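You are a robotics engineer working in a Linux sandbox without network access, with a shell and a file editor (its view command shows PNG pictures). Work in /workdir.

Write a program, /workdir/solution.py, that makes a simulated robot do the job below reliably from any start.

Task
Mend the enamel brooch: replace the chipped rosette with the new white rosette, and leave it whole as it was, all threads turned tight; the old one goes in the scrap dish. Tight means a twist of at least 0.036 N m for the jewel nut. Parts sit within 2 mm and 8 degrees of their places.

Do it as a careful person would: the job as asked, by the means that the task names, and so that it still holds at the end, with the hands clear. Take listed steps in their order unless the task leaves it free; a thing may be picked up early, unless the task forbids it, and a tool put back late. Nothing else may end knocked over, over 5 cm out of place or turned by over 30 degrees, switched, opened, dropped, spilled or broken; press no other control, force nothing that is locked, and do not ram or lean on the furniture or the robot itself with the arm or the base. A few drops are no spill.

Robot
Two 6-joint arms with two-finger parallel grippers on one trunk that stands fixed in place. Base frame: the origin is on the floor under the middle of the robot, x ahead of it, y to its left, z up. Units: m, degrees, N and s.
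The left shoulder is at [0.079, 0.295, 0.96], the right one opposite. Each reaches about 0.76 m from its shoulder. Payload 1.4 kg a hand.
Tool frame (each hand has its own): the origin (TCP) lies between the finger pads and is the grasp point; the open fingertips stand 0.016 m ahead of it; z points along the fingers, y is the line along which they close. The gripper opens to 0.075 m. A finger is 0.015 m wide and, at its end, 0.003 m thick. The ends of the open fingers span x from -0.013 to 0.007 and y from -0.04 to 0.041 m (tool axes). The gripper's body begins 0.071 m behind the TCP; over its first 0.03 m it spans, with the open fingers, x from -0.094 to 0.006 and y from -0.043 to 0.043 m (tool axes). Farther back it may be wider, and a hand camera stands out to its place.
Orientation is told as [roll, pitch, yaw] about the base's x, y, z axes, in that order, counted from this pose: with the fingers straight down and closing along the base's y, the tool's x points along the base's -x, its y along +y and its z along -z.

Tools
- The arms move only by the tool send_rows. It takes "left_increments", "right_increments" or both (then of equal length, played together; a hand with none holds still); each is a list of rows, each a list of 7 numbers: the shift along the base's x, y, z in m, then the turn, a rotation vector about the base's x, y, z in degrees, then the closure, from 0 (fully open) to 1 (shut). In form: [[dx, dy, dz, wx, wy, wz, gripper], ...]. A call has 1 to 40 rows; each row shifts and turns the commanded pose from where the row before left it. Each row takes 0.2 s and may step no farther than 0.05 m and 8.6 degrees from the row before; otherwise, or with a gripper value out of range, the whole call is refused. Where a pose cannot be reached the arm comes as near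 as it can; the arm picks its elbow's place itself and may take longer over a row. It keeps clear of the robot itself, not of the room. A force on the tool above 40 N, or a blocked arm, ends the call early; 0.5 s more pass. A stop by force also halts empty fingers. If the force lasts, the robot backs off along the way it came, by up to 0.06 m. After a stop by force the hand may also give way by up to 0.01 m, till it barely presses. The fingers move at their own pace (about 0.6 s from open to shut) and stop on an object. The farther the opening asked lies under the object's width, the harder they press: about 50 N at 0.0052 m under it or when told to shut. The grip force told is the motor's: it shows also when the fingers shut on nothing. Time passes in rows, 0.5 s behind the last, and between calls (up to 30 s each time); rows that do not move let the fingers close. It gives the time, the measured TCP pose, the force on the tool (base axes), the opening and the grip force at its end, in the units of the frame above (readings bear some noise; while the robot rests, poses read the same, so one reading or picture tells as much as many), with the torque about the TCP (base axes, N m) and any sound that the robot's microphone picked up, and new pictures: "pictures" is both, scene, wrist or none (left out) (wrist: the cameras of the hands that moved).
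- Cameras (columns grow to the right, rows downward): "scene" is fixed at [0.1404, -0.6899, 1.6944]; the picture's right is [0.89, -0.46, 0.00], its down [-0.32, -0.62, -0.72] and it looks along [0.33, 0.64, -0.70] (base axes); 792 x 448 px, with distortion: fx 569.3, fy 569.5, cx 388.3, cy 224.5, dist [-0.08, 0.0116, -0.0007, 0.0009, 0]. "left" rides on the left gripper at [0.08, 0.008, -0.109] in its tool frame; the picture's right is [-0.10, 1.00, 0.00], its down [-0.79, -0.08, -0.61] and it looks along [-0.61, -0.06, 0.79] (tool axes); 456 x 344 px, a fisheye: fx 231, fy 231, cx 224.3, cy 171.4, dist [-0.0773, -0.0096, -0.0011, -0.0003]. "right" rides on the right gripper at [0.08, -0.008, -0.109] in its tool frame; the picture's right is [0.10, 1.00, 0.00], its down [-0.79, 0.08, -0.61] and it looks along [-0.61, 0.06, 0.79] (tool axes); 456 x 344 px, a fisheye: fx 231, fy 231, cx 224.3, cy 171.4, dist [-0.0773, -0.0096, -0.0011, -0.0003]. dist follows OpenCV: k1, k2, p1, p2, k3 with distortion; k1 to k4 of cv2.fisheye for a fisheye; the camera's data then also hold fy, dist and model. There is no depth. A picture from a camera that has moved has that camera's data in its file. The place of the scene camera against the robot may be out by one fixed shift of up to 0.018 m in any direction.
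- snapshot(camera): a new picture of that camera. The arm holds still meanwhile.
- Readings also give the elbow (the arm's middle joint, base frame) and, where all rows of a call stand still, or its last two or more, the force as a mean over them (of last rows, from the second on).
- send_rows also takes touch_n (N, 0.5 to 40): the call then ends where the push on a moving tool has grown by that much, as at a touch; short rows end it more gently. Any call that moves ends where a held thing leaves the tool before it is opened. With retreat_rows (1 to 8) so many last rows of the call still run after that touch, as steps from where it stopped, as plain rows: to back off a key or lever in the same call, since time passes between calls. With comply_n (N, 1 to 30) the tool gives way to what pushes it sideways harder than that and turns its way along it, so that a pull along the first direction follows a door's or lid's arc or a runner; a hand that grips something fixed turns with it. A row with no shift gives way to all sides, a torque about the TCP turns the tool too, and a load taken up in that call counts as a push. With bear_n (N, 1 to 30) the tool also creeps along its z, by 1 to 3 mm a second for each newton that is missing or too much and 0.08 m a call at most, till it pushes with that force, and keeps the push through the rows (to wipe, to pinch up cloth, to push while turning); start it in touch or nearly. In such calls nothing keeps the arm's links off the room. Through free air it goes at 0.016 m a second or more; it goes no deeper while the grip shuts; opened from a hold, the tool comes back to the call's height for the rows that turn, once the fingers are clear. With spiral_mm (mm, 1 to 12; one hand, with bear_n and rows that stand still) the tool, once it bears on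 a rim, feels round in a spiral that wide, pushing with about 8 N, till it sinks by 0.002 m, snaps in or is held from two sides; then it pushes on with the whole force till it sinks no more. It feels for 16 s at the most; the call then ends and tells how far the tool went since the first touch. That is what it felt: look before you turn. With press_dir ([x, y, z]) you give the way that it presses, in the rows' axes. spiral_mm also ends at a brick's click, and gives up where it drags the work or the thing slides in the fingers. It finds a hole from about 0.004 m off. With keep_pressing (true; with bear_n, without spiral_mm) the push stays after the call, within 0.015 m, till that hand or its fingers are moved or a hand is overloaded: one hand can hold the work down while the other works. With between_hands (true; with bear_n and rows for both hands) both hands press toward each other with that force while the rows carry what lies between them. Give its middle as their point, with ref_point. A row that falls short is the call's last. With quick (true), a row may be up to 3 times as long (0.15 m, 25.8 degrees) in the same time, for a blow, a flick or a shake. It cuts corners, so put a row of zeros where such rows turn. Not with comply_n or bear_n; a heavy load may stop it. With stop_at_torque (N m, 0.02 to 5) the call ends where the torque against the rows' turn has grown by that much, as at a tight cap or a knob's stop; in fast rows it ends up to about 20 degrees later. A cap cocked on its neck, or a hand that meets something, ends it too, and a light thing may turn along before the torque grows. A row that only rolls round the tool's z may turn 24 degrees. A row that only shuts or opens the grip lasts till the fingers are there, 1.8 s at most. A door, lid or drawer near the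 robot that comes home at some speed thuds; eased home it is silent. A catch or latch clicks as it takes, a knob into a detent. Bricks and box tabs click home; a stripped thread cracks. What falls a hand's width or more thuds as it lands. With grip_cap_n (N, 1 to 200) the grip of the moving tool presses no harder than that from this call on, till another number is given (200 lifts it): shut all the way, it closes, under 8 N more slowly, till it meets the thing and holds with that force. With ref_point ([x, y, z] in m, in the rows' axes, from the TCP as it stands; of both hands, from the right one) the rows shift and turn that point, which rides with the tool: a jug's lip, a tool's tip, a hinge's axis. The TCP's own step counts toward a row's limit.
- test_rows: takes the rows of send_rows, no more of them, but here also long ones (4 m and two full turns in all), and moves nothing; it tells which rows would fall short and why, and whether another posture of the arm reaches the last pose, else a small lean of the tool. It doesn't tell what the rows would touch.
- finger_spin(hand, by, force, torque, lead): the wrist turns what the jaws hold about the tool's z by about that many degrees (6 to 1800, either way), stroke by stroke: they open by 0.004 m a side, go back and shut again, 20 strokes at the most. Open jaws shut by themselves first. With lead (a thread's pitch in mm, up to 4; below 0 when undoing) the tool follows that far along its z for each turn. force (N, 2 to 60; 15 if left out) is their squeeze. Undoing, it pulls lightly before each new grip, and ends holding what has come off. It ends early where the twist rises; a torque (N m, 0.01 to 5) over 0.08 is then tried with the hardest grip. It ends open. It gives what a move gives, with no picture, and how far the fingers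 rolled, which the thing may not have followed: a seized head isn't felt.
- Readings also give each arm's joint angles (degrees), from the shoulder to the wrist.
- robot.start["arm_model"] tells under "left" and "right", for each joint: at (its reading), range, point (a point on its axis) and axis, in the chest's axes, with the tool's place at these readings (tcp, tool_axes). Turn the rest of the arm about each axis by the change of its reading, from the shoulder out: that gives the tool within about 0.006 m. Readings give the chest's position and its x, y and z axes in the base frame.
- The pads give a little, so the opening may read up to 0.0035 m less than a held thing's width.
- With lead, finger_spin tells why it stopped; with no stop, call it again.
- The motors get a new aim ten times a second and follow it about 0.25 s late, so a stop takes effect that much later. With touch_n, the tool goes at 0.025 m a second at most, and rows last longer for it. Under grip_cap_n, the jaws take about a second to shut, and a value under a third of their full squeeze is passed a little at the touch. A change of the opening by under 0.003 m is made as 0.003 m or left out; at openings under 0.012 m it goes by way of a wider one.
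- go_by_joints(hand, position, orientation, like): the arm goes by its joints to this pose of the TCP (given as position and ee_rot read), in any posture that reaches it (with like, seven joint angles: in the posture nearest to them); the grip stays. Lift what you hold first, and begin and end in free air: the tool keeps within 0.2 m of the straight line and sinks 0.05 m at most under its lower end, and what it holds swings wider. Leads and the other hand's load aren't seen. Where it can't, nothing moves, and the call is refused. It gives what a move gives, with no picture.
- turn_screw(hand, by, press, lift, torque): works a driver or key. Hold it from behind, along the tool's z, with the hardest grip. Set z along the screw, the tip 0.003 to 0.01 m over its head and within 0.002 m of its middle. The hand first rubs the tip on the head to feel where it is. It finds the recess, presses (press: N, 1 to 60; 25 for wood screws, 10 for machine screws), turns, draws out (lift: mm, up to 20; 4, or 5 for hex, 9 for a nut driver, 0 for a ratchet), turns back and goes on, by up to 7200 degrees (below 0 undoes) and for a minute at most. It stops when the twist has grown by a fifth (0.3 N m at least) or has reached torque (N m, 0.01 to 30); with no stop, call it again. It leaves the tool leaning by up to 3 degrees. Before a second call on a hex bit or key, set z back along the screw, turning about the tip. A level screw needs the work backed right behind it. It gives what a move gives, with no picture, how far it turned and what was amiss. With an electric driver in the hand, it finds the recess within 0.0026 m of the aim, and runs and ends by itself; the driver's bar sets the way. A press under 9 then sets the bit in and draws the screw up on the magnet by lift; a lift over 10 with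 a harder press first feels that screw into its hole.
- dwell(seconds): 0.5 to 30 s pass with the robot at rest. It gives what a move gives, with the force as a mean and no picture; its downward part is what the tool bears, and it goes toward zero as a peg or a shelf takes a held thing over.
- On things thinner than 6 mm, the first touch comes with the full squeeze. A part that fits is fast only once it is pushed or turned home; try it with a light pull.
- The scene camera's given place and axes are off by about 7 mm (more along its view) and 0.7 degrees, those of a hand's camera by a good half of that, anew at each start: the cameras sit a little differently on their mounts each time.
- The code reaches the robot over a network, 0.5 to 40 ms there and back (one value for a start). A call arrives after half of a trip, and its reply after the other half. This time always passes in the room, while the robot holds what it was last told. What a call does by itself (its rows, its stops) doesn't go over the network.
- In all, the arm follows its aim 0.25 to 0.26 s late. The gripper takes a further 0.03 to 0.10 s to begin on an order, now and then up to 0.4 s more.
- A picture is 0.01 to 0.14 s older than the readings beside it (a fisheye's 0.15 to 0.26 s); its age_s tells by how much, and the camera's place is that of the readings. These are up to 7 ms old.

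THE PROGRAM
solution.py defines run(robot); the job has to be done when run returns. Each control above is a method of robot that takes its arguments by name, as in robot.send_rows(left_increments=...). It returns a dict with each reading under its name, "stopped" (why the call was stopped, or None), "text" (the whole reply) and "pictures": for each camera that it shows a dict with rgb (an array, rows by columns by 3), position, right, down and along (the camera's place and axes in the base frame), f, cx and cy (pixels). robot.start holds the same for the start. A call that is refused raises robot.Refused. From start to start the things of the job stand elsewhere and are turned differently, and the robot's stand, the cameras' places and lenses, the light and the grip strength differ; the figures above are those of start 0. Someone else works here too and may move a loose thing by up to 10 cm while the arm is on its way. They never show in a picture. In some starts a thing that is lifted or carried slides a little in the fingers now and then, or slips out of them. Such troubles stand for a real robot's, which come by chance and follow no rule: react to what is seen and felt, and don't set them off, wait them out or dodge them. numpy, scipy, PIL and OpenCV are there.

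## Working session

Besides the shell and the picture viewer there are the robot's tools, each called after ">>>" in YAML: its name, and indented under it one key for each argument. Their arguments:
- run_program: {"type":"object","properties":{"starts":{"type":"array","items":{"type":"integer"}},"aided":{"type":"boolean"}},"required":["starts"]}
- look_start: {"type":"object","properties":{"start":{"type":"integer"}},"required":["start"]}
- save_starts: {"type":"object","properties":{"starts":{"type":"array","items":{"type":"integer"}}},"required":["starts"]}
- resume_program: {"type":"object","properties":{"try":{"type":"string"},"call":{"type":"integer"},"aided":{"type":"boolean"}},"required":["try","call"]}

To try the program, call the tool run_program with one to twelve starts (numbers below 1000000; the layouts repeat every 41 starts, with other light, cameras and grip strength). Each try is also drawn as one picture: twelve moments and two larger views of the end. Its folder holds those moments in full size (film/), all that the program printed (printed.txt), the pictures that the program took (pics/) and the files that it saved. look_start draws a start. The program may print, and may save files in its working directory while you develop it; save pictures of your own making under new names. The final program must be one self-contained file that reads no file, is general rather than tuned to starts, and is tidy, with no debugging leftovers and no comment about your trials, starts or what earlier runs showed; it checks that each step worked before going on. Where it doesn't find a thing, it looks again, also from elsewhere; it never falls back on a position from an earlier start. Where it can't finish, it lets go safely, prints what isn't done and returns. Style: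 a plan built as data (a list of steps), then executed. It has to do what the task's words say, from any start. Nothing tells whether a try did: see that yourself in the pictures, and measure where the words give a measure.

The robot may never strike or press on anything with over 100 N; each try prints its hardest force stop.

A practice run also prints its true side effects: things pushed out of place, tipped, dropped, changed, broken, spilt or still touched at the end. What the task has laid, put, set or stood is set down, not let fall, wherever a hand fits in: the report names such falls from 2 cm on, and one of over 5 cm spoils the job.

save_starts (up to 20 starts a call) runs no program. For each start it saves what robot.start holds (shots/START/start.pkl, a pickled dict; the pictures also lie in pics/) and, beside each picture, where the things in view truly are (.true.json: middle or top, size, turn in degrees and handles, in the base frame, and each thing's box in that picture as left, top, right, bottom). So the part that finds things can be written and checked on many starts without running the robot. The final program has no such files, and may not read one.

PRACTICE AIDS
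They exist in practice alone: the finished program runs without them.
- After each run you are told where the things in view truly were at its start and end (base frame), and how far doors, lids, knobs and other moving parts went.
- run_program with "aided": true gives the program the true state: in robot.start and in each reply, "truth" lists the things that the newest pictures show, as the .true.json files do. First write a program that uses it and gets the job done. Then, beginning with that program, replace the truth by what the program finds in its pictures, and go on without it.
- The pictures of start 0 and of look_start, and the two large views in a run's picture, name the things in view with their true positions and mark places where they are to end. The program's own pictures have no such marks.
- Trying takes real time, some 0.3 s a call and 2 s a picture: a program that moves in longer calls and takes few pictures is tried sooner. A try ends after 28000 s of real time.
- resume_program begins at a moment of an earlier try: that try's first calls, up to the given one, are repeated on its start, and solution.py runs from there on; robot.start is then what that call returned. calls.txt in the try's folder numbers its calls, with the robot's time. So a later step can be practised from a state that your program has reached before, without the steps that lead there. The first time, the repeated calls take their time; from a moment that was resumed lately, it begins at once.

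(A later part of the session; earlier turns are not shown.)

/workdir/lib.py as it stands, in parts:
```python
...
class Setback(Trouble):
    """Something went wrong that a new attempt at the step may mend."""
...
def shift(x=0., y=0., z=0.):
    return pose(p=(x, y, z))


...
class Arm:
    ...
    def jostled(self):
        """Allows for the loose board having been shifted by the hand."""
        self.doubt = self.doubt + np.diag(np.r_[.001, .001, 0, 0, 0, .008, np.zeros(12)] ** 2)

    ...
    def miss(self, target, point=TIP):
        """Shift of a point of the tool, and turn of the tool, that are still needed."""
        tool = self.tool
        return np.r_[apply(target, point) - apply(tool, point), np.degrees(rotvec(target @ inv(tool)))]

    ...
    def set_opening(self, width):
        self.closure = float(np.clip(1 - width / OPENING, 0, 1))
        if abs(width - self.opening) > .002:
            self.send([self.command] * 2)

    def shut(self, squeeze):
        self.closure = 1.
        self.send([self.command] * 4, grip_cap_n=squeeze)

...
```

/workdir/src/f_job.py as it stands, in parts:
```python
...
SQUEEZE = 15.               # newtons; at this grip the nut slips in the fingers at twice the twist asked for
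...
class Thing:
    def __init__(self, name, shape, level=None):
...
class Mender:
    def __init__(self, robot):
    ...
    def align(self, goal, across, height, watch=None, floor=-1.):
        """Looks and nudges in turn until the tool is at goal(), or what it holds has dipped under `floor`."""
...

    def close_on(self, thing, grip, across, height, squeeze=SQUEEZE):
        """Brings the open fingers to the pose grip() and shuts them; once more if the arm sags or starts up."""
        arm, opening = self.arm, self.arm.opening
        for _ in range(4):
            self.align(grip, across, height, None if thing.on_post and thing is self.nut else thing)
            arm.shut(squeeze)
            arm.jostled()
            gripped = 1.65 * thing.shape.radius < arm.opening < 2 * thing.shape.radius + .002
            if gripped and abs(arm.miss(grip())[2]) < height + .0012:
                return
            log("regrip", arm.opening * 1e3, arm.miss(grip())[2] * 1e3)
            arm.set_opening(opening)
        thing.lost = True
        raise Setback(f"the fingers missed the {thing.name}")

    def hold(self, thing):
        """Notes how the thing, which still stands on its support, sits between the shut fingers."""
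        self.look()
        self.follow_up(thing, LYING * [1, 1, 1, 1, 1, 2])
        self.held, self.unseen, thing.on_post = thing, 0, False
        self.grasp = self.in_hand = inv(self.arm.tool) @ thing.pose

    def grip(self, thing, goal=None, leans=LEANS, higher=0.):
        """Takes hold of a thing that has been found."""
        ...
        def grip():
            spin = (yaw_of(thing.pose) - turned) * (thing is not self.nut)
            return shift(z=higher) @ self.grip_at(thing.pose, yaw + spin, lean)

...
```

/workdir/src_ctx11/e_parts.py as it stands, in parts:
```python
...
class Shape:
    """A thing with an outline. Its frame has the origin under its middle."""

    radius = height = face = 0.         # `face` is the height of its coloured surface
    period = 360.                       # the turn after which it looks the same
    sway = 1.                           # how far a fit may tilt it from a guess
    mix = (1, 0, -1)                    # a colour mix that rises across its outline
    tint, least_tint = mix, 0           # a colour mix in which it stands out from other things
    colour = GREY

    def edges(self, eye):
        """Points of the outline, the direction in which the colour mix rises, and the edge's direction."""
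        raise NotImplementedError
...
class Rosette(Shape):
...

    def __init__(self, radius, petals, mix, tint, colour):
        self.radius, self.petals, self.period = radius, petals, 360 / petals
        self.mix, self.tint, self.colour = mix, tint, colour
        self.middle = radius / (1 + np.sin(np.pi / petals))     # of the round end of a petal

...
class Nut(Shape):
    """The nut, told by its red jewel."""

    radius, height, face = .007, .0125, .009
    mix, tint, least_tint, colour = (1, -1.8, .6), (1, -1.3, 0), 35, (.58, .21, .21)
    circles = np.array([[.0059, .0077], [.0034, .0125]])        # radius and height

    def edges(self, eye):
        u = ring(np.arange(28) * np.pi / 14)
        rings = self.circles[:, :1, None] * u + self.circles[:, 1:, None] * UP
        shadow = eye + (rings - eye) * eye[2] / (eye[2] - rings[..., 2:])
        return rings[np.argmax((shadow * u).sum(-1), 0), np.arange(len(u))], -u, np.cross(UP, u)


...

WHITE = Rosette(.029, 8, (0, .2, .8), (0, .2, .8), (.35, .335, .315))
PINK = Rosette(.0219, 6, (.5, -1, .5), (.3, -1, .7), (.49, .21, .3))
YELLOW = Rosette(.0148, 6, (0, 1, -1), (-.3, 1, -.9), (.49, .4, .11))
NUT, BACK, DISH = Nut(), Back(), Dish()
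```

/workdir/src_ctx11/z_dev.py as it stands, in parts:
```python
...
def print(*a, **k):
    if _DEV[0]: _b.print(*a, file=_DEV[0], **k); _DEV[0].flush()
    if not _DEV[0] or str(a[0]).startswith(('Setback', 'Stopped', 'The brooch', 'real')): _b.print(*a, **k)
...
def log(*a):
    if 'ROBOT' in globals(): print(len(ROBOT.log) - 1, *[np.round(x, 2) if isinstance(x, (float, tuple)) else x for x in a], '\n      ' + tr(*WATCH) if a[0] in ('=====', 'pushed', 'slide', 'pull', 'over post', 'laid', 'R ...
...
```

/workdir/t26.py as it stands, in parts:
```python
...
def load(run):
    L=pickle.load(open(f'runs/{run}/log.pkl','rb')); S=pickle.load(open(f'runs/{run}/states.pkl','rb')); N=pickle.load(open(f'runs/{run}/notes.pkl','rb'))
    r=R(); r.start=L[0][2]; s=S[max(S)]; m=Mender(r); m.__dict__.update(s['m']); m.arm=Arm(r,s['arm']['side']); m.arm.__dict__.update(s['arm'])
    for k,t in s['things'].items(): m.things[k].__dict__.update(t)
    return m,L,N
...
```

>>> run_program:
  starts: [1000,1001,1002,1003,1004,1005,1006,1007,1008,1009,1010,1011]
  aided: true

```text
start 1000: the program ran to its end; ended at 1107 s after 787 calls; force stops 0; side effects: none; picture: runs/043_start1000/film.png
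truly, at the start (base frame, m): new white rosette middle [0.318, 0.025, 0.77], turned -80.0 degrees; pink rosette middle [0.358, -0.07, 0.794], turned -90.0 degrees; yellow rosette middle [0.358, -0.07, 0.8], turned -90.0 degrees; jewel nut middle [0.358, -0.07, 0.809], turned -90.0 degrees; chipped rosette middle [0.358, -0.07, 0.789], turned -90.0 degrees; scrap dish top [0.378, -0.23, 0.763], turned 180.0 degrees; scrap dish middle [0.378, -0.23, 0.768], turned -90.0 degrees; brooch back middle [0.347, -0.07, 0.791], turned -90.0 degrees; brooch board middle [0.358, -0.07, 0.766], turned -90.0 degrees; brooch leaflet middle [0.602, -0.12, 0.883], turned -90.0 degrees; orange earring card middle [0.53, 0.15, 0.753], turned -85.0 degrees; padded mailer middle [0.58, -0.42, 0.757], turned -88.0 degrees; purple earring card middle [0.615, 0.145, 0.753], turned -94.0 degrees
truly, at the end (base frame, m): new white rosette middle [0.358, -0.07, 0.789], turned -87.0 degrees; pink rosette middle [0.358, -0.07, 0.794], turned -87.0 degrees; yellow rosette middle [0.358, -0.07, 0.8], turned -88.0 degrees; jewel nut middle [0.358, -0.07, 0.809], turned 27.0 degrees; chipped rosette middle [0.381, -0.229, 0.766], turned -108.0 degrees; scrap dish top [0.378, -0.23, 0.763], turned 180.0 degrees; brooch back middle [0.347, -0.07, 0.791], turned -90.0 degrees; brooch board middle [0.358, -0.07, 0.766], turned -90.0 degrees; scrap dish middle [0.378, -0.23, 0.768], turned -90.0 degrees; brooch leaflet middle [0.602, -0.12, 0.883], turned -90.0 degrees; orange earring card middle [0.53, 0.15, 0.753], turned -85.0 degrees; order slip middle [0.545, 0.42, 0.75], turned -90.0 degrees; thank you card middle [0.6, 0.275, 0.75], turned -94.0 degrees; purple earring card middle [0.615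, 0.145, 0.753], turned -94.0 degrees; flower brooch middle [0.54, 0.53, 0.754], turned 180.0 degrees
truly, parts that move: postal scale tare button slides from 0 (shut) to 2 (open) mm: -0 at the start, -0 to -0 on the way, -0 at the end
Setback: stopped in row 4 (right hand): the held thing left the tool; the commanded pose is now the measured one
The brooch is mended.
real 1455 cpu 22 calls 788

start 1001: the program ran to its end; ended at 1254 s after 923 calls; force stops 0; side effects: none; picture: runs/043_start1001/film.png
truly, at the start (base frame, m): new white rosette middle [0.418, 0.125, 0.77], turned -80.0 degrees; pink rosette middle [0.458, 0.03, 0.794], turned -90.0 degrees; yellow rosette middle [0.458, 0.03, 0.8], turned -90.0 degrees; jewel nut middle [0.458, 0.03, 0.809], turned -90.0 degrees; chipped rosette middle [0.458, 0.03, 0.789], turned -90.0 degrees; scrap dish top [0.478, -0.13, 0.763], turned 180.0 degrees; brooch back middle [0.447, 0.03, 0.791], turned -90.0 degrees; scrap dish middle [0.478, -0.13, 0.768], turned -90.0 degrees; brooch board middle [0.458, 0.03, 0.766], turned -90.0 degrees; orange earring card middle [0.63, 0.25, 0.753], turned -85.0 degrees; brooch leaflet middle [0.69, -0.023, 0.883], turned -91.0 degrees
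truly, at the end (base frame, m): new white rosette middle [0.459, 0.03, 0.789], turned -91.0 degrees; pink rosette middle [0.459, 0.029, 0.794], turned -90.0 degrees; yellow rosette middle [0.459, 0.03, 0.8], turned -90.0 degrees; jewel nut middle [0.458, 0.03, 0.809], turned 25.0 degrees; chipped rosette middle [0.482, -0.127, 0.766], turned -89.0 degrees; scrap dish top [0.478, -0.13, 0.763], turned 180.0 degrees; brooch back middle [0.447, 0.03, 0.791], turned -91.0 degrees; brooch board middle [0.458, 0.03, 0.766], turned -90.0 degrees; scrap dish middle [0.478, -0.13, 0.768], turned -90.0 degrees; brooch leaflet middle [0.69, -0.023, 0.883], turned -91.0 degrees; orange earring card middle [0.63, 0.25, 0.753], turned -85.0 degrees; scarf middle [0.514, -0.544, 0.773], its own corners [[0.485, -0.571, 0.755], [0.435, -0.63, 0.797], [0.447, -0.458, 0.75], [0.549, -0.441, 0.75]], 23% lying open; purple earring card middle [0.715, 0.245, 0.753], turned -94.0 degrees
The brooch is mended.
real 1655 cpu 23 calls 924

start 1002: the program ran to its end; ended at 1083 s after 761 calls; force stops 0; side effects: none; picture: runs/043_start1002/film.png
truly, at the start (base frame, m): new white rosette middle [0.418, 0.175, 0.77], turned -80.0 degrees; pink rosette middle [0.458, 0.08, 0.794], turned -90.0 degrees; yellow rosette middle [0.458, 0.08, 0.8], turned -90.0 degrees; jewel nut middle [0.458, 0.08, 0.809], turned -90.0 degrees; chipped rosette middle [0.458, 0.08, 0.789], turned -90.0 degrees; scrap dish top [0.478, -0.08, 0.763], turned -180.0 degrees; brooch back middle [0.447, 0.08, 0.791], turned -90.0 degrees; brooch board middle [0.458, 0.08, 0.766], turned -90.0 degrees; scrap dish middle [0.478, -0.08, 0.768], turned -90.0 degrees; orange earring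 card middle [0.63, 0.3, 0.753], turned -85.0 degrees; brooch leaflet middle [0.69, 0.035, 0.883], turned -92.0 degrees
truly, at the end (base frame, m): new white rosette middle [0.458, 0.081, 0.789], turned -88.0 degrees; pink rosette middle [0.458, 0.081, 0.794], turned -88.0 degrees; yellow rosette middle [0.458, 0.08, 0.8], turned -88.0 degrees; jewel nut middle [0.458, 0.08, 0.809], turned 62.0 degrees; chipped rosette middle [0.475, -0.074, 0.766], turned -58.0 degrees; scrap dish top [0.478, -0.08, 0.763], turned 180.0 degrees; brooch back middle [0.447, 0.08, 0.791], turned -89.0 degrees; brooch board middle [0.458, 0.08, 0.766], turned -90.0 degrees; scrap dish middle [0.478, -0.08, 0.768], turned -90.0 degrees; brooch leaflet middle [0.69, 0.035, 0.883], turned -92.0 degrees; orange earring card middle [0.63, 0.3, 0.753], turned -85.0 degrees; scarf middle [0.515, -0.493, 0.773], its own corners [[0.485, -0.52, 0.755], [0.435, -0.58, 0.797], [0.447, -0.408, 0.75], [0.549, -0.39, 0.75]], 23% lying open; purple earring card middle [0.715, 0.295, 0.753], turned -94.0 degrees
truly, parts that move: postal scale tare button slides from 0 (shut) to 2 (open) mm: -0 at the start, -0 to -0 on the way, -0 at the end
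The brooch is mended.
real 1430 cpu 22 calls 762

start 1003: the program ran to its end; ended at 1203 s after 889 calls; force stops 0; side effects: none; picture: runs/043_start1003/film.png
truly, at the start (base frame, m): new white rosette middle [0.318, 0.075, 0.77], turned -80.0 degrees; pink rosette middle [0.358, -0.02, 0.794], turned -90.0 degrees; yellow rosette middle [0.358, -0.02, 0.8], turned -90.0 degrees; jewel nut middle [0.358, -0.02, 0.809], turned -90.0 degrees; chipped rosette middle [0.358, -0.02, 0.789], turned -90.0 degrees; scrap dish top [0.378, -0.18, 0.763], turned 180.0 degrees; scrap dish middle [0.378, -0.18, 0.768], turned -90.0 degrees; brooch back middle [0.347, -0.02, 0.791], turned -90.0 degrees; brooch board middle [0.358, -0.02, 0.766], turned -90.0 degrees; brooch leaflet middle [0.594, -0.071, 0.883], turned -88.0 degrees; orange earring card middle [0.53, 0.2, 0.753], turned -85.0 degrees; padded mailer middle [0.58, -0.37, 0.757], turned -88.0 degrees; purple earring card middle [0.615, 0.195, 0.753], turned -94.0 degrees
truly, at the end (base frame, m): new white rosette middle [0.358, -0.02, 0.789], turned -87.0 degrees; pink rosette middle [0.358, -0.02, 0.794], turned -90.0 degrees; yellow rosette middle [0.359, -0.021, 0.8], turned -89.0 degrees; jewel nut middle [0.358, -0.02, 0.809], turned 37.0 degrees; chipped rosette middle [0.378, -0.177, 0.766], turned -98.0 degrees; scrap dish top [0.378, -0.18, 0.763], turned 180.0 degrees; brooch back middle [0.347, -0.02, 0.791], turned -91.0 degrees; brooch board middle [0.358, -0.02, 0.766], turned -90.0 degrees; scrap dish middle [0.378, -0.18, 0.768], turned -90.0 degrees; brooch leaflet middle [0.594, -0.071, 0.883], turned -88.0 degrees; orange earring card middle [0.53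, 0.2, 0.753], turned -85.0 degrees; order slip middle [0.545, 0.47, 0.75], turned -90.0 degrees; thank you card middle [0.6, 0.325, 0.75], turned -94.0 degrees; purple earring card middle [0.615, 0.195, 0.753], turned -94.0 degrees; flower brooch middle [0.54, 0.58, 0.754], turned 180.0 degrees
truly, parts that move: postal scale tare button slides from 0 (shut) to 2 (open) mm: -0 at the start, -0 to -0 on the way, -0 at the end; label printer print button slides from 0 (shut) to 2 (open) mm: -0 at the start, -0 to -0 on the way, -0 at the end
The brooch is mended.
real 1601 cpu 23 calls 890

start 1004: the program ran to its end; ended at 1073 s after 738 calls; force stops 0; side effects: none; picture: runs/043_start1004/film.png
truly, at the start (base frame, m): new white rosette middle [0.368, 0.125, 0.77], turned -80.0 degrees; pink rosette middle [0.408, 0.03, 0.794], turned -90.0 degrees; yellow rosette middle [0.408, 0.03, 0.8], turned -90.0 degrees; jewel nut middle [0.408, 0.03, 0.809], turned -90.0 degrees; chipped rosette middle [0.408, 0.03, 0.789], turned -90.0 degrees; scrap dish top [0.428, -0.13, 0.763], turned 180.0 degrees; brooch back middle [0.397, 0.03, 0.791], turned -90.0 degrees; brooch board middle [0.408, 0.03, 0.766], turned -90.0 degrees; scrap dish middle [0.428, -0.13, 0.768], turned -90.0 degrees; orange earring card middle [0.58, 0.25, 0.753], turned -85.0 degrees; brooch leaflet middle [0.645, -0.012, 0.883], turned -92.0 degrees
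truly, at the end (base frame, m): new white rosette middle [0.408, 0.03, 0.789], turned -91.0 degrees; pink rosette middle [0.408, 0.03, 0.794], turned -91.0 degrees; yellow rosette middle [0.408, 0.03, 0.8], turned -92.0 degrees; jewel nut middle [0.408, 0.03, 0.809], turned -28.0 degrees; chipped rosette middle [0.428, -0.127, 0.766], turned -20.0 degrees; scrap dish top [0.428, -0.13, 0.763], turned 180.0 degrees; brooch back middle [0.397, 0.03, 0.791], turned -91.0 degrees; brooch board middle [0.408, 0.03, 0.766], turned -90.0 degrees; scrap dish middle [0.428, -0.13, 0.768], turned -90.0 degrees; brooch leaflet middle [0.645, -0.012, 0.883], turned -92.0 degrees; orange earring card middle [0.58, 0.25, 0.753], turned -85.0 degrees; scarf middle [0.464, -0.544, 0.773], its own corners [[0.435, -0.571, 0.755], [0.385, -0.63, 0.797], [0.397, -0.458, 0.75], [0.499, -0.441, 0.75]], 23% lying open; purple earring card middle [0.665, 0.245, 0.753], turned -94.0 degrees
truly, parts that move: label printer power button slides from 0 (shut) to 2 (open) mm: -0 at the start, -0 to -0 on the way, -0 at the end
The brooch is mended.
real 1423 cpu 23 calls 739

start 1005: the program ran to its end; ended at 1029 s after 686 calls; force stops 0; side effects: none; picture: runs/043_start1005/film.png
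truly, at the start (base frame, m): new white rosette middle [0.368, 0.225, 0.77], turned -80.0 degrees; pink rosette middle [0.408, 0.13, 0.794], turned -90.0 degrees; yellow rosette middle [0.408, 0.13, 0.8], turned -90.0 degrees; jewel nut middle [0.408, 0.13, 0.809], turned -90.0 degrees; chipped rosette middle [0.408, 0.13, 0.789], turned -90.0 degrees; scrap dish top [0.428, -0.03, 0.763], turned 180.0 degrees; scrap dish middle [0.428, -0.03, 0.768], turned -90.0 degrees; brooch back middle [0.397, 0.13, 0.791], turned -90.0 degrees; brooch board middle [0.408, 0.13, 0.766], turned -90.0 degrees; orange earring card middle [0.58, 0.35, 0.753], turned -85.0 degrees; brooch leaflet middle [0.651, 0.074, 0.883], turned -90.0 degrees
truly, at the end (base frame, m): new white rosette middle [0.408, 0.13, 0.789], turned -87.0 degrees; pink rosette middle [0.408, 0.13, 0.794], turned -87.0 degrees; yellow rosette middle [0.408, 0.129, 0.8], turned -89.0 degrees; jewel nut middle [0.408, 0.13, 0.809], turned 55.0 degrees; chipped rosette middle [0.431, -0.011, 0.766], turned -43.0 degrees; scrap dish top [0.428, -0.03, 0.763], turned 180.0 degrees; brooch back middle [0.397, 0.129, 0.791], turned -89.0 degrees; brooch board middle [0.408, 0.13, 0.766], turned -90.0 degrees; scrap dish middle [0.428, -0.03, 0.768], turned -90.0 degrees; brooch leaflet middle [0.651, 0.074, 0.883], turned -90.0 degrees; scarf middle [0.464, -0.444, 0.773], its own corners [[0.435, -0.471, 0.755], [0.385, -0.53, 0.797], [0.397, -0.358, 0.75], [0.499, -0.341, 0.75]], 23% lying open; orange earring card middle [0.58, 0.35, 0.753], turned -85.0 degrees; purple earring card middle [0.665, 0.345, 0.753], turned -94.0 degrees; bracelet sleeve middle [0.646, -0.365, 0.756], turned -90.0 degrees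; padded mailer middle [0.63, -0.22, 0.757], turned -88.0 degrees
truly, parts that move: label printer power button slides from 0 (shut) to 2 (open) mm: -0 at the start, -0 to -0 on the way, -0 at the end
Setback: stopped in row 2 (left hand): the held thing left the tool; the commanded pose is now the measured one
The brooch is mended.
real 1362 cpu 20 calls 687

start 1006: the program ran to its end; ended at 1224 s after 1133 calls; force stops 0; side effects: fl back was pushed out of place; picture: runs/043_start1006/film.png
truly, at the start (base frame, m): new white rosette middle [0.318, 0.225, 0.77], turned -80.0 degrees; pink rosette middle [0.358, 0.13, 0.794], turned -90.0 degrees; yellow rosette middle [0.358, 0.13, 0.8], turned -90.0 degrees; jewel nut middle [0.358, 0.13, 0.809], turned -90.0 degrees; chipped rosette middle [0.358, 0.13, 0.789], turned -90.0 degrees; scrap dish top [0.378, -0.03, 0.763], turned 180.0 degrees; scrap dish middle [0.378, -0.03, 0.768], turned -90.0 degrees; brooch back middle [0.347, 0.13, 0.791], turned -90.0 degrees; brooch board middle [0.358, 0.13, 0.766], turned -90.0 degrees; orange earring card middle [0.53, 0.35, 0.753], turned -85.0 degrees; brooch leaflet middle [0.602, 0.08, 0.883], turned -90.0 degrees; padded mailer middle [0.58, -0.22, 0.757], turned -88.0 degrees; purple earring card middle [0.615, 0.345, 0.753], turned -94.0 degrees
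truly, at the end (base frame, m): new white rosette middle [0.318, 0.224, 0.77], turned -80.0 degrees; pink rosette middle [0.273, 0.115, 0.778], turned -114.0 degrees; yellow rosette middle [0.416, 0.1, 0.762], turned -104.0 degrees; jewel nut middle [0.388, 0.189, 0.765], turned -8.0 degrees; chipped rosette middle [0.275, 0.115, 0.773], turned -105.0 degrees; scrap dish top [0.378, -0.031, 0.763], turned -180.0 degrees; brooch back middle [0.263, 0.115, 0.772], turned -90.0 degrees; brooch board middle [0.358, 0.129, 0.766], turned -90.0 degrees; scrap dish middle [0.378, -0.031, 0.768], turned -90.0 degrees; scarf middle [0.414, -0.444, 0.773], its own corners [[0.385, -0.471, 0.755], [0.335, -0.53, 0.797], [0.347, -0.358, 0.75], [0.449, -0.341, 0.75]], 23% lying open; brooch leaflet middle [0.602, 0.08, 0.883], turned -90.0 degrees; orange earring card middle [0.53, 0.35, 0.753], turned -85.0 degrees; bracelet sleeve middle [0.596, -0.365, 0.756], turned -90.0 degrees; padded mailer middle [0.58, -0.22, 0.757], turned -88.0 degrees; purple earring card middle [0.615, 0.345, 0.753], turned -94.0 degrees; bracelet sleeve middle [0.596, -0.47, 0.756], turned -90.0 degrees
Setback: the hand does not get to its place
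Setback: the hand does not get to its place
Setback: the hand does not get to its place
Setback: the hand does not get to its place
Setback: the hand does not get to its place
Setback: the hand does not get to its place
Setback: the hand does not get to its place
Setback: the hand does not get to its place
Setback: the hand does not get to its place
Stopped, as the hand does not get to its place. Not done: lay the pink rosette aside; put the chipped rosette in the scrap dish; put the new rosette on the post; put the pink rosette on the post; put the yellow rosette on the post; start the jewel nut on its thread; turn the jewel nut tight; check the brooch and take the hand clear.
real 2233 cpu 18 calls 1134

start 1007: the program ran to its end; ended at 1085 s after 762 calls; force stops 0; side effects: none; picture: runs/043_start1007/film.png
truly, at the start (base frame, m): new white rosette middle [0.418, 0.225, 0.77], turned -80.0 degrees; pink rosette middle [0.458, 0.13, 0.794], turned -90.0 degrees; yellow rosette middle [0.458, 0.13, 0.8], turned -90.0 degrees; jewel nut middle [0.458, 0.13, 0.809], turned -90.0 degrees; chipped rosette middle [0.458, 0.13, 0.789], turned -90.0 degrees; scrap dish top [0.478, -0.03, 0.763], turned 180.0 degrees; brooch back middle [0.447, 0.13, 0.791], turned -90.0 degrees; brooch board middle [0.458, 0.13, 0.766], turned -90.0 degrees; scrap dish middle [0.478, -0.03, 0.768], turned -90.0 degrees; orange earring card middle [0.63, 0.35, 0.753], turned -85.0 degrees; brooch leaflet middle [0.696, 0.089, 0.883], turned -91.0 degrees
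truly, at the end (base frame, m): new white rosette middle [0.458, 0.13, 0.789], turned -94.0 degrees; pink rosette middle [0.458, 0.13, 0.794], turned -95.0 degrees; yellow rosette middle [0.458, 0.13, 0.8], turned -95.0 degrees; jewel nut middle [0.458, 0.13, 0.809], turned 9.0 degrees; chipped rosette middle [0.474, -0.024, 0.766], turned -7.0 degrees; scrap dish top [0.478, -0.03, 0.763], turned -180.0 degrees; brooch back middle [0.447, 0.13, 0.791], turned -91.0 degrees; brooch board middle [0.458, 0.13, 0.766], turned -90.0 degrees; scrap dish middle [0.478, -0.03, 0.768], turned -90.0 degrees; brooch leaflet middle [0.696, 0.089, 0.883], turned -91.0 degrees; scarf middle [0.514, -0.444, 0.773], its own corners [[0.485, -0.471, 0.755], [0.435, -0.53, 0.797], [0.447, -0.358, 0.75], [0.549, -0.341, 0.75]], 23% lying open; orange earring card middle [0.63, 0.35, 0.753], turned -85.0 degrees; purple earring card middle [0.715, 0.345, 0.753], turned -94.0 degrees
The brooch is mended.
real 1433 cpu 21 calls 763

start 1008: the program ran to its end; ended at 1508 s after 1192 calls; force stops 0; side effects: none; picture: runs/043_start1008/film.png
truly, at the start (base frame, m): new white rosette middle [0.518, 0.225, 0.77], turned -80.0 degrees; pink rosette middle [0.558, 0.13, 0.794], turned -90.0 degrees; yellow rosette middle [0.558, 0.13, 0.8], turned -90.0 degrees; jewel nut middle [0.558, 0.13, 0.809], turned -90.0 degrees; chipped rosette middle [0.558, 0.13, 0.789], turned -90.0 degrees; scrap dish top [0.578, -0.03, 0.763], turned 180.0 degrees; brooch back middle [0.547, 0.13, 0.791], turned -90.0 degrees; brooch board middle [0.558, 0.13, 0.766], turned -90.0 degrees; scrap dish middle [0.578, -0.03, 0.768], turned -90.0 degrees
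truly, at the end (base frame, m): new white rosette middle [0.558, 0.13, 0.789], turned -93.0 degrees; pink rosette middle [0.558, 0.129, 0.794], turned -95.0 degrees; yellow rosette middle [0.558, 0.129, 0.8], turned -95.0 degrees; jewel nut middle [0.558, 0.13, 0.809], turned -3.0 degrees; chipped rosette middle [0.577, -0.022, 0.766], turned -92.0 degrees; scrap dish top [0.578, -0.03, 0.763], turned 180.0 degrees; brooch back middle [0.547, 0.13, 0.791], turned -91.0 degrees; brooch board middle [0.558, 0.13, 0.766], turned -90.0 degrees; scrap dish middle [0.578, -0.03, 0.768], turned -90.0 degrees; brooch leaflet middle [0.8, 0.082, 0.883], turned -91.0 degrees; orange earring card middle [0.73, 0.35, 0.753], turned -85.0 degrees; purple earring card middle [0.815, 0.345, 0.753], turned -94.0 degrees; scarf middle [0.614, -0.444, 0.773], its own corners [[0.585, -0.471, 0.755], [0.535, -0.53, 0.797], [0.547, -0.358, 0.75], [0.649, -0.341, 0.75]], 23% lying open
The brooch is mended.
real 1981 cpu 28 calls 1193

start 1009: the program ran to its end; ended at 1082 s after 740 calls; force stops 0; side effects: none; picture: runs/043_start1009/film.png
truly, at the start (base frame, m): new white rosette middle [0.368, 0.125, 0.77], turned -80.0 degrees; pink rosette middle [0.408, 0.03, 0.794], turned -90.0 degrees; yellow rosette middle [0.408, 0.03, 0.8], turned -90.0 degrees; jewel nut middle [0.408, 0.03, 0.809], turned -90.0 degrees; chipped rosette middle [0.408, 0.03, 0.789], turned -90.0 degrees; scrap dish top [0.428, -0.13, 0.763], turned -180.0 degrees; brooch back middle [0.397, 0.03, 0.791], turned -90.0 degrees; scrap dish middle [0.428, -0.13, 0.768], turned -90.0 degrees; brooch board middle [0.408, 0.03, 0.766], turned -90.0 degrees; orange earring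 card middle [0.58, 0.25, 0.753], turned -85.0 degrees; brooch leaflet middle [0.652, -0.02, 0.883], turned -90.0 degrees
truly, at the end (base frame, m): new white rosette middle [0.408, 0.03, 0.789], turned -88.0 degrees; pink rosette middle [0.408, 0.03, 0.794], turned -89.0 degrees; yellow rosette middle [0.408, 0.03, 0.8], turned -86.0 degrees; jewel nut middle [0.408, 0.03, 0.809], turned -32.0 degrees; chipped rosette middle [0.424, -0.127, 0.766], turned -78.0 degrees; scrap dish top [0.428, -0.13, 0.763], turned -180.0 degrees; brooch back middle [0.397, 0.03, 0.791], turned -89.0 degrees; brooch board middle [0.408, 0.03, 0.766], turned -90.0 degrees; scrap dish middle [0.428, -0.13, 0.768], turned -90.0 degrees; brooch leaflet middle [0.652, -0.02, 0.883], turned -90.0 degrees; orange earring card middle [0.58, 0.25, 0.753], turned -85.0 degrees; scarf middle [0.465, -0.543, 0.773], its own corners [[0.435, -0.57, 0.755], [0.385, -0.63, 0.797], [0.397, -0.458, 0.75], [0.499, -0.44, 0.75]], 23% lying open; purple earring card middle [0.665, 0.245, 0.753], turned -94.0 degrees; padded mailer middle [0.63, -0.32, 0.757], turned -88.0 degrees
The brooch is mended.
real 1418 cpu 21 calls 741

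start 1010: the program ran to its end; ended at 1234 s after 896 calls; force stops 0; side effects: none; picture: runs/043_start1010/film.png
truly, at the start (base frame, m): new white rosette middle [0.418, 0.075, 0.77], turned -80.0 degrees; pink rosette middle [0.458, -0.02, 0.794], turned -90.0 degrees; yellow rosette middle [0.458, -0.02, 0.8], turned -90.0 degrees; jewel nut middle [0.458, -0.02, 0.809], turned -90.0 degrees; chipped rosette middle [0.458, -0.02, 0.789], turned -90.0 degrees; scrap dish top [0.478, -0.18, 0.763], turned 180.0 degrees; scrap dish middle [0.478, -0.18, 0.768], turned -90.0 degrees; brooch back middle [0.447, -0.02, 0.791], turned -90.0 degrees; brooch board middle [0.458, -0.02, 0.766], turned -90.0 degrees; orange earring card middle [0.63, 0.2, 0.753], turned -85.0 degrees
truly, at the end (base frame, m): new white rosette middle [0.458, -0.02, 0.789], turned -89.0 degrees; pink rosette middle [0.458, -0.02, 0.794], turned -89.0 degrees; yellow rosette middle [0.458, -0.02, 0.8], turned -91.0 degrees; jewel nut middle [0.458, -0.02, 0.809], turned 24.0 degrees; chipped rosette middle [0.475, -0.178, 0.766], turned -103.0 degrees; scrap dish top [0.478, -0.18, 0.763], turned 180.0 degrees; brooch back middle [0.447, -0.02, 0.791], turned -91.0 degrees; brooch board middle [0.458, -0.02, 0.766], turned -90.0 degrees; scrap dish middle [0.478, -0.18, 0.768], turned -90.0 degrees; brooch leaflet middle [0.702, -0.07, 0.883], turned -90.0 degrees; orange earring card middle [0.63, 0.2, 0.753], turned -85.0 degrees; purple earring card middle [0.715, 0.195, 0.753], turned -94.0 degrees
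The brooch is mended.
real 1586 cpu 23 calls 897

start 1011: the program ran to its end; ended at 1025 s after 691 calls; force stops 0; side effects: none; picture: runs/043_start1011/film.png
truly, at the start (base frame, m): new white rosette middle [0.318, 0.025, 0.77], turned -80.0 degrees; pink rosette middle [0.358, -0.07, 0.794], turned -90.0 degrees; yellow rosette middle [0.358, -0.07, 0.8], turned -90.0 degrees; jewel nut middle [0.358, -0.07, 0.809], turned -90.0 degrees; chipped rosette middle [0.358, -0.07, 0.789], turned -90.0 degrees; scrap dish top [0.378, -0.23, 0.763], turned 180.0 degrees; scrap dish middle [0.378, -0.23, 0.768], turned -90.0 degrees; brooch back middle [0.347, -0.07, 0.791], turned -90.0 degrees; brooch board middle [0.358, -0.07, 0.766], turned -90.0 degrees; brooch leaflet middle [0.602, -0.12, 0.883], turned -90.0 degrees; orange earring card middle [0.53, 0.15, 0.753], turned -85.0 degrees; padded mailer middle [0.58, -0.42, 0.757], turned -88.0 degrees; purple earring card middle [0.615, 0.145, 0.753], turned -94.0 degrees
truly, at the end (base frame, m): new white rosette middle [0.358, -0.07, 0.789], turned -93.0 degrees; pink rosette middle [0.358, -0.07, 0.794], turned -94.0 degrees; yellow rosette middle [0.358, -0.07, 0.8], turned -94.0 degrees; jewel nut middle [0.358, -0.07, 0.809], turned 26.0 degrees; chipped rosette middle [0.377, -0.228, 0.766], turned -107.0 degrees; scrap dish top [0.378, -0.23, 0.763], turned 180.0 degrees; brooch back middle [0.347, -0.07, 0.791], turned -91.0 degrees; brooch board middle [0.358, -0.07, 0.766], turned -90.0 degrees; scrap dish middle [0.378, -0.23, 0.768], turned -90.0 degrees; brooch leaflet middle [0.602, -0.12, 0.883], turned -90.0 degrees; orange earring card middle [0.53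, 0.15, 0.753], turned -85.0 degrees; order slip middle [0.545, 0.42, 0.75], turned -90.0 degrees; thank you card middle [0.6, 0.275, 0.75], turned -94.0 degrees; purple earring card middle [0.615, 0.145, 0.753], turned -94.0 degrees; flower brooch middle [0.54, 0.53, 0.754], turned 180.0 degrees
truly, parts that move: postal scale tare button slides from 0 (shut) to 2 (open) mm: -0 at the start, -0 to -0 on the way, -0 at the end
The brooch is mended.
real 1351 cpu 19 calls 692
```

```bash
cd /workdir; grep -n "=====\|take \|Setback" runs/043_start1006/dev.txt | head -20; awk '/===== lay_aside pink/{f=1} f{print; n++} n>95{exit}' runs/043_start1006/dev.txt | cut -c1-260
```

```text
1:0 ===== choose_arm 
3:1 ===== survey 
25:19 ===== lay_aside jewel nut 
182:165 ===== lay_aside yellow rosette 
190:167 take yellow rosette -28.38 0 
258:227 ===== lay_aside pink rosette 
265:229 take pink rosette 11.52 0 
345:Setback: the hand does not get to its place
391:Setback: the hand does not get to its place
437:Setback: the hand does not get to its place
483:Setback: the hand does not get to its place
529:Setback: the hand does not get to its place
575:Setback: the hand does not get to its place
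621:Setback: the hand does not get to its place
667:Setback: the hand does not get to its place
713:Setback: the hand does not get to its place
761:Stopped, as the hand does not get to its place. Not done: lay the pink rosette aside; put the chipped rosette in the scrap dish; put the new rosette on the post; put the pink rosette on the post; put the yellow rosette on the post; start the jewel nut on its thread; turn the jewel nut tight; check the brooch and take the hand clear.
227 ===== lay_aside pink rosette 
      jewel [31 59  6] y-8 t0 | yellow [ 58 -29   3] y-104 t0 | pink [ 0 -1 35] y-109 t0 | chipped [ 0  0 30] y-89 t0 | new [-40  95  11] y-80 t0 | back [-11   0  32] y-90 t0 | board [0 0 7] y-90 t0 | dish [  20 -160    9] y-90 t0
229 look True 1.00 tip [-1.64 -0.39 72.44] tilt 0.1 yaw -0.2 open 39.6 jump [ 0.46  0.83 -0.04] 
229      fit back [ 0.73 -0.34 26.98] yaw -0.2 tilt 0.1 share 1.000 
229      fit back [ 0.73 -0.32 26.98] yaw -0.2 tilt 0.1 share 1.000 
229      fit chipped rosette [-0.05 -0.42 26.99] yaw 0.5 tilt 0.1 share 0.915 
229      fit pink rosette [ 0.53 -0.86 32.56] yaw 11.5 tilt 0.1 share 1.000 
229 take pink rosette 11.52 0 
232 look True 1.00 tip [-0.71 -1.87 72.35] tilt 0.2 yaw 11.3 open 59.7 jump [-0.34 -0.24 -0.15] 
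232      fit back [ 0.79 -0.07 26.98] yaw -0.0 tilt 0.1 share 0.969 
234 look True 1.00 tip [-1.46 -1.47 50.88] tilt 0.1 yaw 11.3 open 59.7 jump [0.36 0.02 0.65] 
234      fit back [ 0.57 -0.09 26.97] yaw -0.2 tilt 0.2 share 0.970 
234      fit pink rosette [ 0.34 -0.61 32.55] yaw 11.5 tilt 0.1 share 1.000 
234      miss [ 1.8   0.86 -3.18  0.02 -0.11  0.22] 
236 look True 1.00 tip [ 0.08 -1.14 48.71] tilt 0.1 yaw 11.5 open 59.7 jump [ 0.22 -0.43  0.04] 
236      fit back [ 0.68 -0.02 26.97] yaw -0.1 tilt 0.2 share 1.000 
236      fit pink rosette [ 0.4  -0.65 32.55] yaw 11.6 tilt 0.1 share 0.963 
236      miss [ 0.31  0.49 -1.01  0.08 -0.02  0.17] 
240 look True 0.99 tip [ 1.3  -1.29 36.35] tilt 0.4 yaw 11.3 open 59.7 jump [ 0.01 -0.41  0.15] 
240      fit back [ 0.61  0.11 26.96] yaw 0.1 tilt 0.2 share 1.000 
240      fit pink rosette [ 0.38 -0.54 32.55] yaw 11.4 tilt 0.2 share 0.963 
240      miss [-0.92  0.75 -2.25 -0.2  -0.39  0.05] 
242 look True 1.00 tip [ 0.47 -0.04 33.75] tilt 0.9 yaw 11.3 open 59.7 jump [-0.2   0.27  0.19] 
242      fit back [ 0.58 -0.15 26.96] yaw -0.2 tilt 0.2 share 1.000 
242      fit pink rosette [ 0.36 -0.72 32.55] yaw 11.2 tilt 0.1 share 0.981 
242      miss [-0.11 -0.68  0.35 -0.62 -0.67 -0.12] 
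244 look True 0.99 tip [ 2.06 -2.16 33.64] tilt 0.4 yaw 11.4 open 45.5 jump [ 0.09 -0.56  0.05] 
244      fit back [ 0.98  0.98 26.98] yaw -0.1 tilt 0.1 share 1.000 
244      fit pink rosette [ 1.35  0.43 32.57] yaw 7.6 tilt 0.4 share 0.886 
250 look True 0.99 tip [ 2.28 -1.2  42.21] tilt 0.2 yaw 11.2 open 45.5 jump [-0.34  0.72 -0.35] 
250      fit pink rosette [ 1.61  1.29 41.09] yaw 7.1 tilt 1.1 share 0.932 in hand [0.18 2.57 1.12] 
250      fit back [ 4.55  0.75 27.02] yaw -1.4 tilt 0.1 share 0.643 
250 slide [ 1.6   1.34 41.13] 
      jewel [31 59  6] y-8 t0 | yellow [ 58 -29   3] y-104 t0 | pink [ 1  1 45] y-113 t3 | chipped [ 0  2 39] y-100 t3 | new [-40  95  11] y-80 t0 | back [-11   2  41] y-91 t0 | board [0 0 7] y-90 t0 | dish [  20 -160    9] y-90 t0
257 look True 1.00 tip [ 0.77 -3.06 50.96] tilt 0.8 yaw 11.2 open 45.2 jump [ 1.41 -0.96 -0.47] 
257      fit pink rosette [ 0.08 -0.57 49.85] yaw 7.2 tilt 0.8 share 0.955 in hand [0.21 2.57 1.11] 
257      fit back [ 4.46 -0.46 27.01] yaw 1.5 tilt 0.0 share 0.444 
257 slide [ 0.09 -0.54 49.86] 
      jewel [31 59  6] y-8 t0 | yellow [ 58 -29   3] y-104 t0 | pink [-1 -1 53] y-113 t3 | chipped [-1  0 48] y-100 t3 | new [-40  95  11] y-80 t0 | back [-12   0  50] y-90 t1 | board [0 0 7] y-90 t0 | dish [  20 -160    9] y-90 t0
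262 look True 1.00 tip [ 0.91 -1.69 53.07] tilt 0.7 yaw 11.4 open 45.2 jump [ 0.46 -0.57  0.52] 
262      fit pink rosette [ 0.29  0.8  51.95] yaw 7.7 tilt 1.0 share 0.955 in hand [0.13 2.57 1.11] 
262      fit back [ 4.85  0.8  27.01] yaw 2.0 tilt 0.0 share 0.440 
262 slide [ 0.25  0.81 51.96] 
      jewel [31 59  6] y-8 t0 | yellow [ 58 -29   3] y-104 t0 | pink [-1  1 55] y-112 t3 | chipped [-1  2 50] y-99 t3 | new [-40  95  11] y-80 t0 | back [-12   1  52] y-90 t1 | board [0 0 7] y-90 t0 | dish [  20 -160    9] y-90 t0
265 look True 1.00 tip [-74.95 -16.13  72.92] tilt 1.0 yaw 11.6 open 45.2 jump [-1.19  0.62 -0.4 ] 
265      fit pink rosette [-75.69 -13.59  71.84] yaw 7.7 tilt 0.1 share 0.886 in hand [0.22 2.62 1.11] 
265      fit back [ 0.98  0.98 27.  ] yaw -0.1 tilt 0.0 share 0.000 
267 look True 0.97 tip [-76.47 -14.99  17.72] tilt 1.1 yaw 11.5 open 45.5 jump [0.12 0.16 0.27] 
267      fit pink rosette [-76.41 -12.05  16.66] yaw 10.6 tilt 0.5 share 1.000 in hand [-0.65  2.85  1.11] 
267      fit back [ 0.98  0.98 27.  ] yaw -0.1 tilt 0.0 share 0.000 
267      miss [  1.39  -2.91 -10.66  -0.32  -0.34  -2.97] 
275 look True 0.98 tip [-76.75 -15.99  16.62] tilt 0.9 yaw 8.6 open 45.5 jump [-0.31  0.13 -0.29] 
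275      fit pink rosette [-75.97 -12.93  15.61] yaw 8.4 tilt 0.6 share 0.932 in hand [-1.22  2.9   1.06] 
275      fit back [ 0.98  0.98 27.  ] yaw -0.1 tilt 0.0 share 0.000 
275      miss [ 1.25 -2.   -9.58  0.26  0.03 -0.38] 
283 look True 0.97 tip [-76.42 -16.7   16.52] tilt 1.4 yaw 8.2 open 45.5 jump [-0.27  0.65 -0.15] 
283      fit pink rosette [-75.73 -13.72  15.51] yaw 8.0 tilt 0.4 share 0.886 in hand [-1.11  2.83  1.08] 
283      fit back [ 0.98  0.98 27.  ] yaw -0.1 tilt 0.0 share 0.000 
283      miss [ 0.82 -1.28 -9.52 -0.12 -0.48 -0.17] 
291 look True 0.97 tip [-76.13 -17.6   16.29] tilt 2.1 yaw 7.8 open 45.5 jump [-0.13 -0.09 -0.15] 
291      fit pink rosette [-75.4  -14.57  15.31] yaw 7.9 tilt 1.0 share 0.864 in hand [-1.14  2.87  1.07] 
291      fit back [ 0.98  0.98 27.  ] yaw -0.1 tilt 0.0 share 0.000 
291      miss [ 0.46 -0.42 -9.32 -0.7  -0.82 -0.02] 
299 look True 0.97 tip [-76.01 -18.02  16.29] tilt 2.1 yaw 7.7 open 45.5 jump [-0.26  0.39  0.01] 
299      fit pink rosette [-75.28 -14.99  15.31] yaw 7.7 tilt 1.1 share 0.886 in hand [-1.14  2.87  1.07] 
299      fit back [ 0.98  0.98 27.  ] yaw -0.1 tilt 0.0 share 0.000 
299      miss [ 0.31  0.   -9.32 -0.61 -0.91 -0.04] 
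307 look True 0.98 tip [-75.93 -18.22  16.3 ] tilt 2.0 yaw 7.7 open 45.5 jump [ 0.06 -0.15 -0.23] 
307      fit pink rosette [-75.15 -15.22  15.31] yaw 7.9 tilt 1.0 share 0.977 in hand [-1.18  2.83  1.07] 
307      fit back [ 0.98  0.98 27.  ] yaw -0.1 tilt 0.0 share 0.000 
307      miss [ 0.19  0.21 -9.33 -0.54 -0.89 -0.14] 
315 look True 0.98 tip [-75.92 -18.64  16.38] tilt 1.8 yaw 7.8 open 45.5 jump [-0.48  0.07 -0.37] 
315      fit pink rosette [-75.16 -15.66  15.4 ] yaw 8.0 tilt 0.5 share 0.909 in hand [-1.15  2.82  1.07] 
315      fit back [ 0.98  0.98 27.  ] yaw -0.1 tilt 0.0 share 0.000 
315      miss [ 0.17  0.66 -9.41 -0.39 -0.43 -0.32] 
323 look True 0.98 tip [-75.74 -18.62  16.26] tilt 1.9 yaw 7.4 open 45.5 jump [ 0.22  0.08 -0.15] 
323      fit pink rosette [-74.86 -15.5   15.29] yaw 7.5 tilt 0.8 share 0.864 in hand [-1.28  2.95  1.06] 
323      fit back [ 0.98  0.98 27.  ] yaw -0.1 tilt 0.0 share 0.000 
323      miss [-0.08  0.56 -9.29 -0.55 -0.56  0.14] 
331 look True 0.98 tip [-75.78 -18.78  16.31] tilt 1.6 yaw 7.4 open 45.5 jump [-0.07 -0.12 -0.25] 
331      fit pink rosette [-74.91 -15.72  15.33] yaw 7.4 tilt 0.4 share 0.909 in hand [-1.26  2.89  1.06] 
331      fit back [ 0.98  0.98 27.  ] yaw -0.1 tilt 0.0 share 0.000 
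331      miss [-0.07  0.72 -9.33 -0.3  -0.2   0.15] 
339 look True 0.98 tip [-75.54 -18.69  16.27] tilt 1.8 yaw 7.5 open 45.5 jump [-0.3   0.27 -0.29] 
339      fit pink rosette [-74.64 -15.63  15.29] yaw 7.6 tilt 0.9 share 0.955 in hand [-1.3   2.89  1.06] 
339      fit back [ 0.98  0.98 27.  ] yaw -0.1 tilt 0.0 share 0.000 
339      miss [-0.33  0.63 -9.31 -0.3  -0.81  0.01] 
Setback: the hand does not get to its place
346 RECOVER 
      jewel [31 59  6] y-8 t0 | yellow [ 58 -30   3] y-104 t0 | pink [-76 -16  19] y-113 t3 | chipped [-76 -15  14] y-104 t1 | new [-40  95  11] y-80 t0 | back [-87 -16  16] y-91 t1 | board [0 0 7] y-90 t0 | dish [  20 -160    9] y-90 t0
352 look True 1.00 tip [-76.01 -17.81  67.4 ] tilt 1.6 yaw 7.0 open 45.5 jump [ 0.68 -0.24  0.01] 
352      fit pink rosette [-75.51 -14.84  66.38] yaw 6.5 tilt 0.5 share 0.909 in hand [-0.85  2.87  1.1 ] 
352      fit back [ 0.98  0.98 27.  ] yaw -0.1 tilt 0.0 share 0.000 
354 look True 0.97 tip [-78.51 -16.16  16.51] tilt 1.9 yaw 7.2 open 45.5 jump [0.47 0.19 0.39] 
354      fit pink rosette [-77.68 -13.13  15.53] yaw 7.3 tilt 0.7 share 0.909 in hand [-1.21  2.87  1.07] 
354      fit back [ 0.98  0.98 27.  ] yaw -0.1 tilt 0.0 share 0.000 
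```

```bash
cd /workdir && cat > t37.py <<'EOF'
import re,glob,collections,numpy as np
rows=collections.defaultdict(list)
num=lambda s:[float(x) for x in re.findall(r'-?\d+\.?\d*',s)]
for d in sorted(glob.glob('runs/0[34][0-9]_*')):
    if int(d[5:8])<36: continue
    try: L=open(d+'/dev.txt').read().split('\n')
    except: continue
    step=None; name=None; last=None
    for i,l in enumerate(L):
        if '=====' in l: step=l.split('=====')[1].strip()
        m=re.match(r'\d+ take (.*) (-?[\d.]+) (-?\d+) ',l)
        if m: name,lean=m.group(1),int(m.group(3)); got=False; prev=None
        m=re.match(r'(\d+) look True \S+ tip \[(.*?)\].*open ([\d.]+)',l)
        if m: prev=last; last=(num(m.group(2)),float(m.group(3)))
        if name and 'in hand' in l and name in l and not got:
            got=True
            h=num(l.split('in hand')[1])
            rows[name,step.split()[0]].append((prev[1],h[0],h[1],h[2],prev[0][2],lean,d[5:],int(l.split()[0])))
for k,v in sorted(rows.items()):
    if 'nut' in k[0]: continue
    a=np.array([r[:6] for r in v]); print(k,len(v),'open',np.percentile(a[:,0],[0,5,50,95,100]).round(1),'|y|',np.percentile(abs(a[:,2]),[50,90,95,100]).round(1))
    med=np.median(a[:,0])
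    for r in v:
        if abs(r[0]-med)>1.5 or abs(r[2])>1.3: print('     ',r)
EOF
python3 t37.py
```

```text
('chipped rosette', 'scrap') 98 open [52.8 53.5 53.8 54.2 54.4] |y| [0.2 0.4 0.5 1. ]
('new rosette', 'thread_on') 113 open [52.4 53.2 53.8 54.3 54.6] |y| [0.2 0.4 0.5 0.6]
('new rosette', 'tighten') 30 open [52.9 52.9 53.6 54.1 54.2] |y| [0.2 0.3 0.4 0.6]
('pink rosette', 'lay_aside') 79 open [38.9 39.  39.1 39.3 45.5] |y| [0.2 0.4 0.5 2.6]
      (45.5, 0.18, 2.57, 1.12, 33.64, 0, '043_start1006', 250)
('pink rosette', 'thread_on') 58 open [38.8 38.9 39.1 39.2 39.4] |y| [0.2 0.3 0.4 0.4]
('pink rosette', 'tighten') 20 open [38.7 39.  39.2 39.3 39.4] |y| [0.2 0.3 0.4 0.5]
('yellow rosette', 'lay_aside') 79 open [25.9 26.1 26.3 26.4 27.7] |y| [0.2 0.4 0.4 0.7]
('yellow rosette', 'thread_on') 61 open [26.  26.1 26.3 26.4 26.4] |y| [0.2 0.4 0.5 0.8]
('yellow rosette', 'tighten') 22 open [26.1 26.1 26.2 26.4 26.5] |y| [0.2 0.6 0.8 1. ]
```

```bash
cd /workdir && python3 - <<'EOF'
p='src/f_job.py'; s=open(p).read()
def rep(a,b):
    global s
    assert s.count(a)==1,(s.count(a),a)
    s=s.replace(a,b)
a=s.index("    def close_on("); b=s.index("    def hold(")
s=s[:a]+'''    def close_on(self, thing, grip, across, height, squeeze=SQUEEZE):
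        """Brings the open fingers to the pose grip() and shuts them; once more if the arm sags or starts up.

        Fingers that stop short over the brooch have caught the rosette below, and then try a little higher.
        """
        arm, opening, higher = self.arm, self.arm.opening, 0.
        widest = (2 * thing.shape.radius + .001 if thing.askew else thing.shape.width) + .0012
        for _ in range(5):
            self.align(lambda: shift(z=higher) @ grip(), across, height,
                       None if thing.on_post and thing is self.nut else thing)
            arm.shut(squeeze)
            arm.jostled()
            if 1.65 * thing.shape.radius < arm.opening < widest and abs(arm.miss(grip())[2] + higher) < height + .0012:
                return
            log("regrip", arm.opening * 1e3, arm.miss(grip())[2] * 1e3)
            higher += .0007 * (thing.on_post and arm.opening > widest)
            arm.set_opening(opening)
        thing.lost = True
        raise Setback(f"the fingers missed the {thing.name}")

'''+s[b:]
open(p,'w').write(s)
p='src/e_parts.py'; s=open(p).read()
rep("""    period = 360.   ""","""    width = 0.                          # the opening of fingers that hold it
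    period = 360.   """)
rep("""    def __init__(self, radius, petals, mix, tint, colour):
        self.radius, self.petals, self.period = radius, petals, 360 / petals
""","""    def __init__(self, radius, width, petals, mix, tint, colour):
        self.radius, self.width, self.petals, self.period = radius, width, petals, 360 / petals
""")
rep("    radius, height, face = .007, .0125, .009\n","    radius, width, height, face = .007, .0148, .0125, .009\n")
rep("Rosette(.029, 8,","Rosette(.029, .0538, 8,")
rep("Rosette(.0219, 6,","Rosette(.0219, .0391, 6,")
rep("Rosette(.0148, 6,","Rosette(.0148, .0263, 6,")
open(p,'w').write(s)
EOF
echo "JUMP=('043_start1006',227); LAST=4" > x.py; python3 - <<'EOF'
import pickle
S=pickle.load(open('/workdir/runs/043_start1006/states.pkl','rb')); print({k:v['index'] for k,v in S.items()})
EOF
sed -i 's/self.__dict__.update//' /dev/null; ./build.sh x.py; grep -h "regrip" runs/04[0-3]_*/dev.txt | awk '{print $3,$4}' | sort -n | tr '\n' ';'; sed -n 226,230p runs/043_start1006/calls.txt
```

```text
{1: 1, 19: 2, 165: 3, 227: 4}
10.2 -3.84;12.5 -2.62;12.5 3.77;12.6 3.05;12.8 2.53;12.9 -2.92;12.9 -3.14;13.1 -2.64;13.2 2.51;26.0 1.02;31.7 0.39;32.0 0.02;38.6 1.3;46.6 1.31;48.1 1.03;54.0 1.91;54.3 2.14;226 409.3 s send_rows
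227 409.3 s snapshot
228 411.9 s send_rows
229 411.9 s snapshot
230 413.2 s send_rowssed: couldn't edit /dev/null: not a regular file
```

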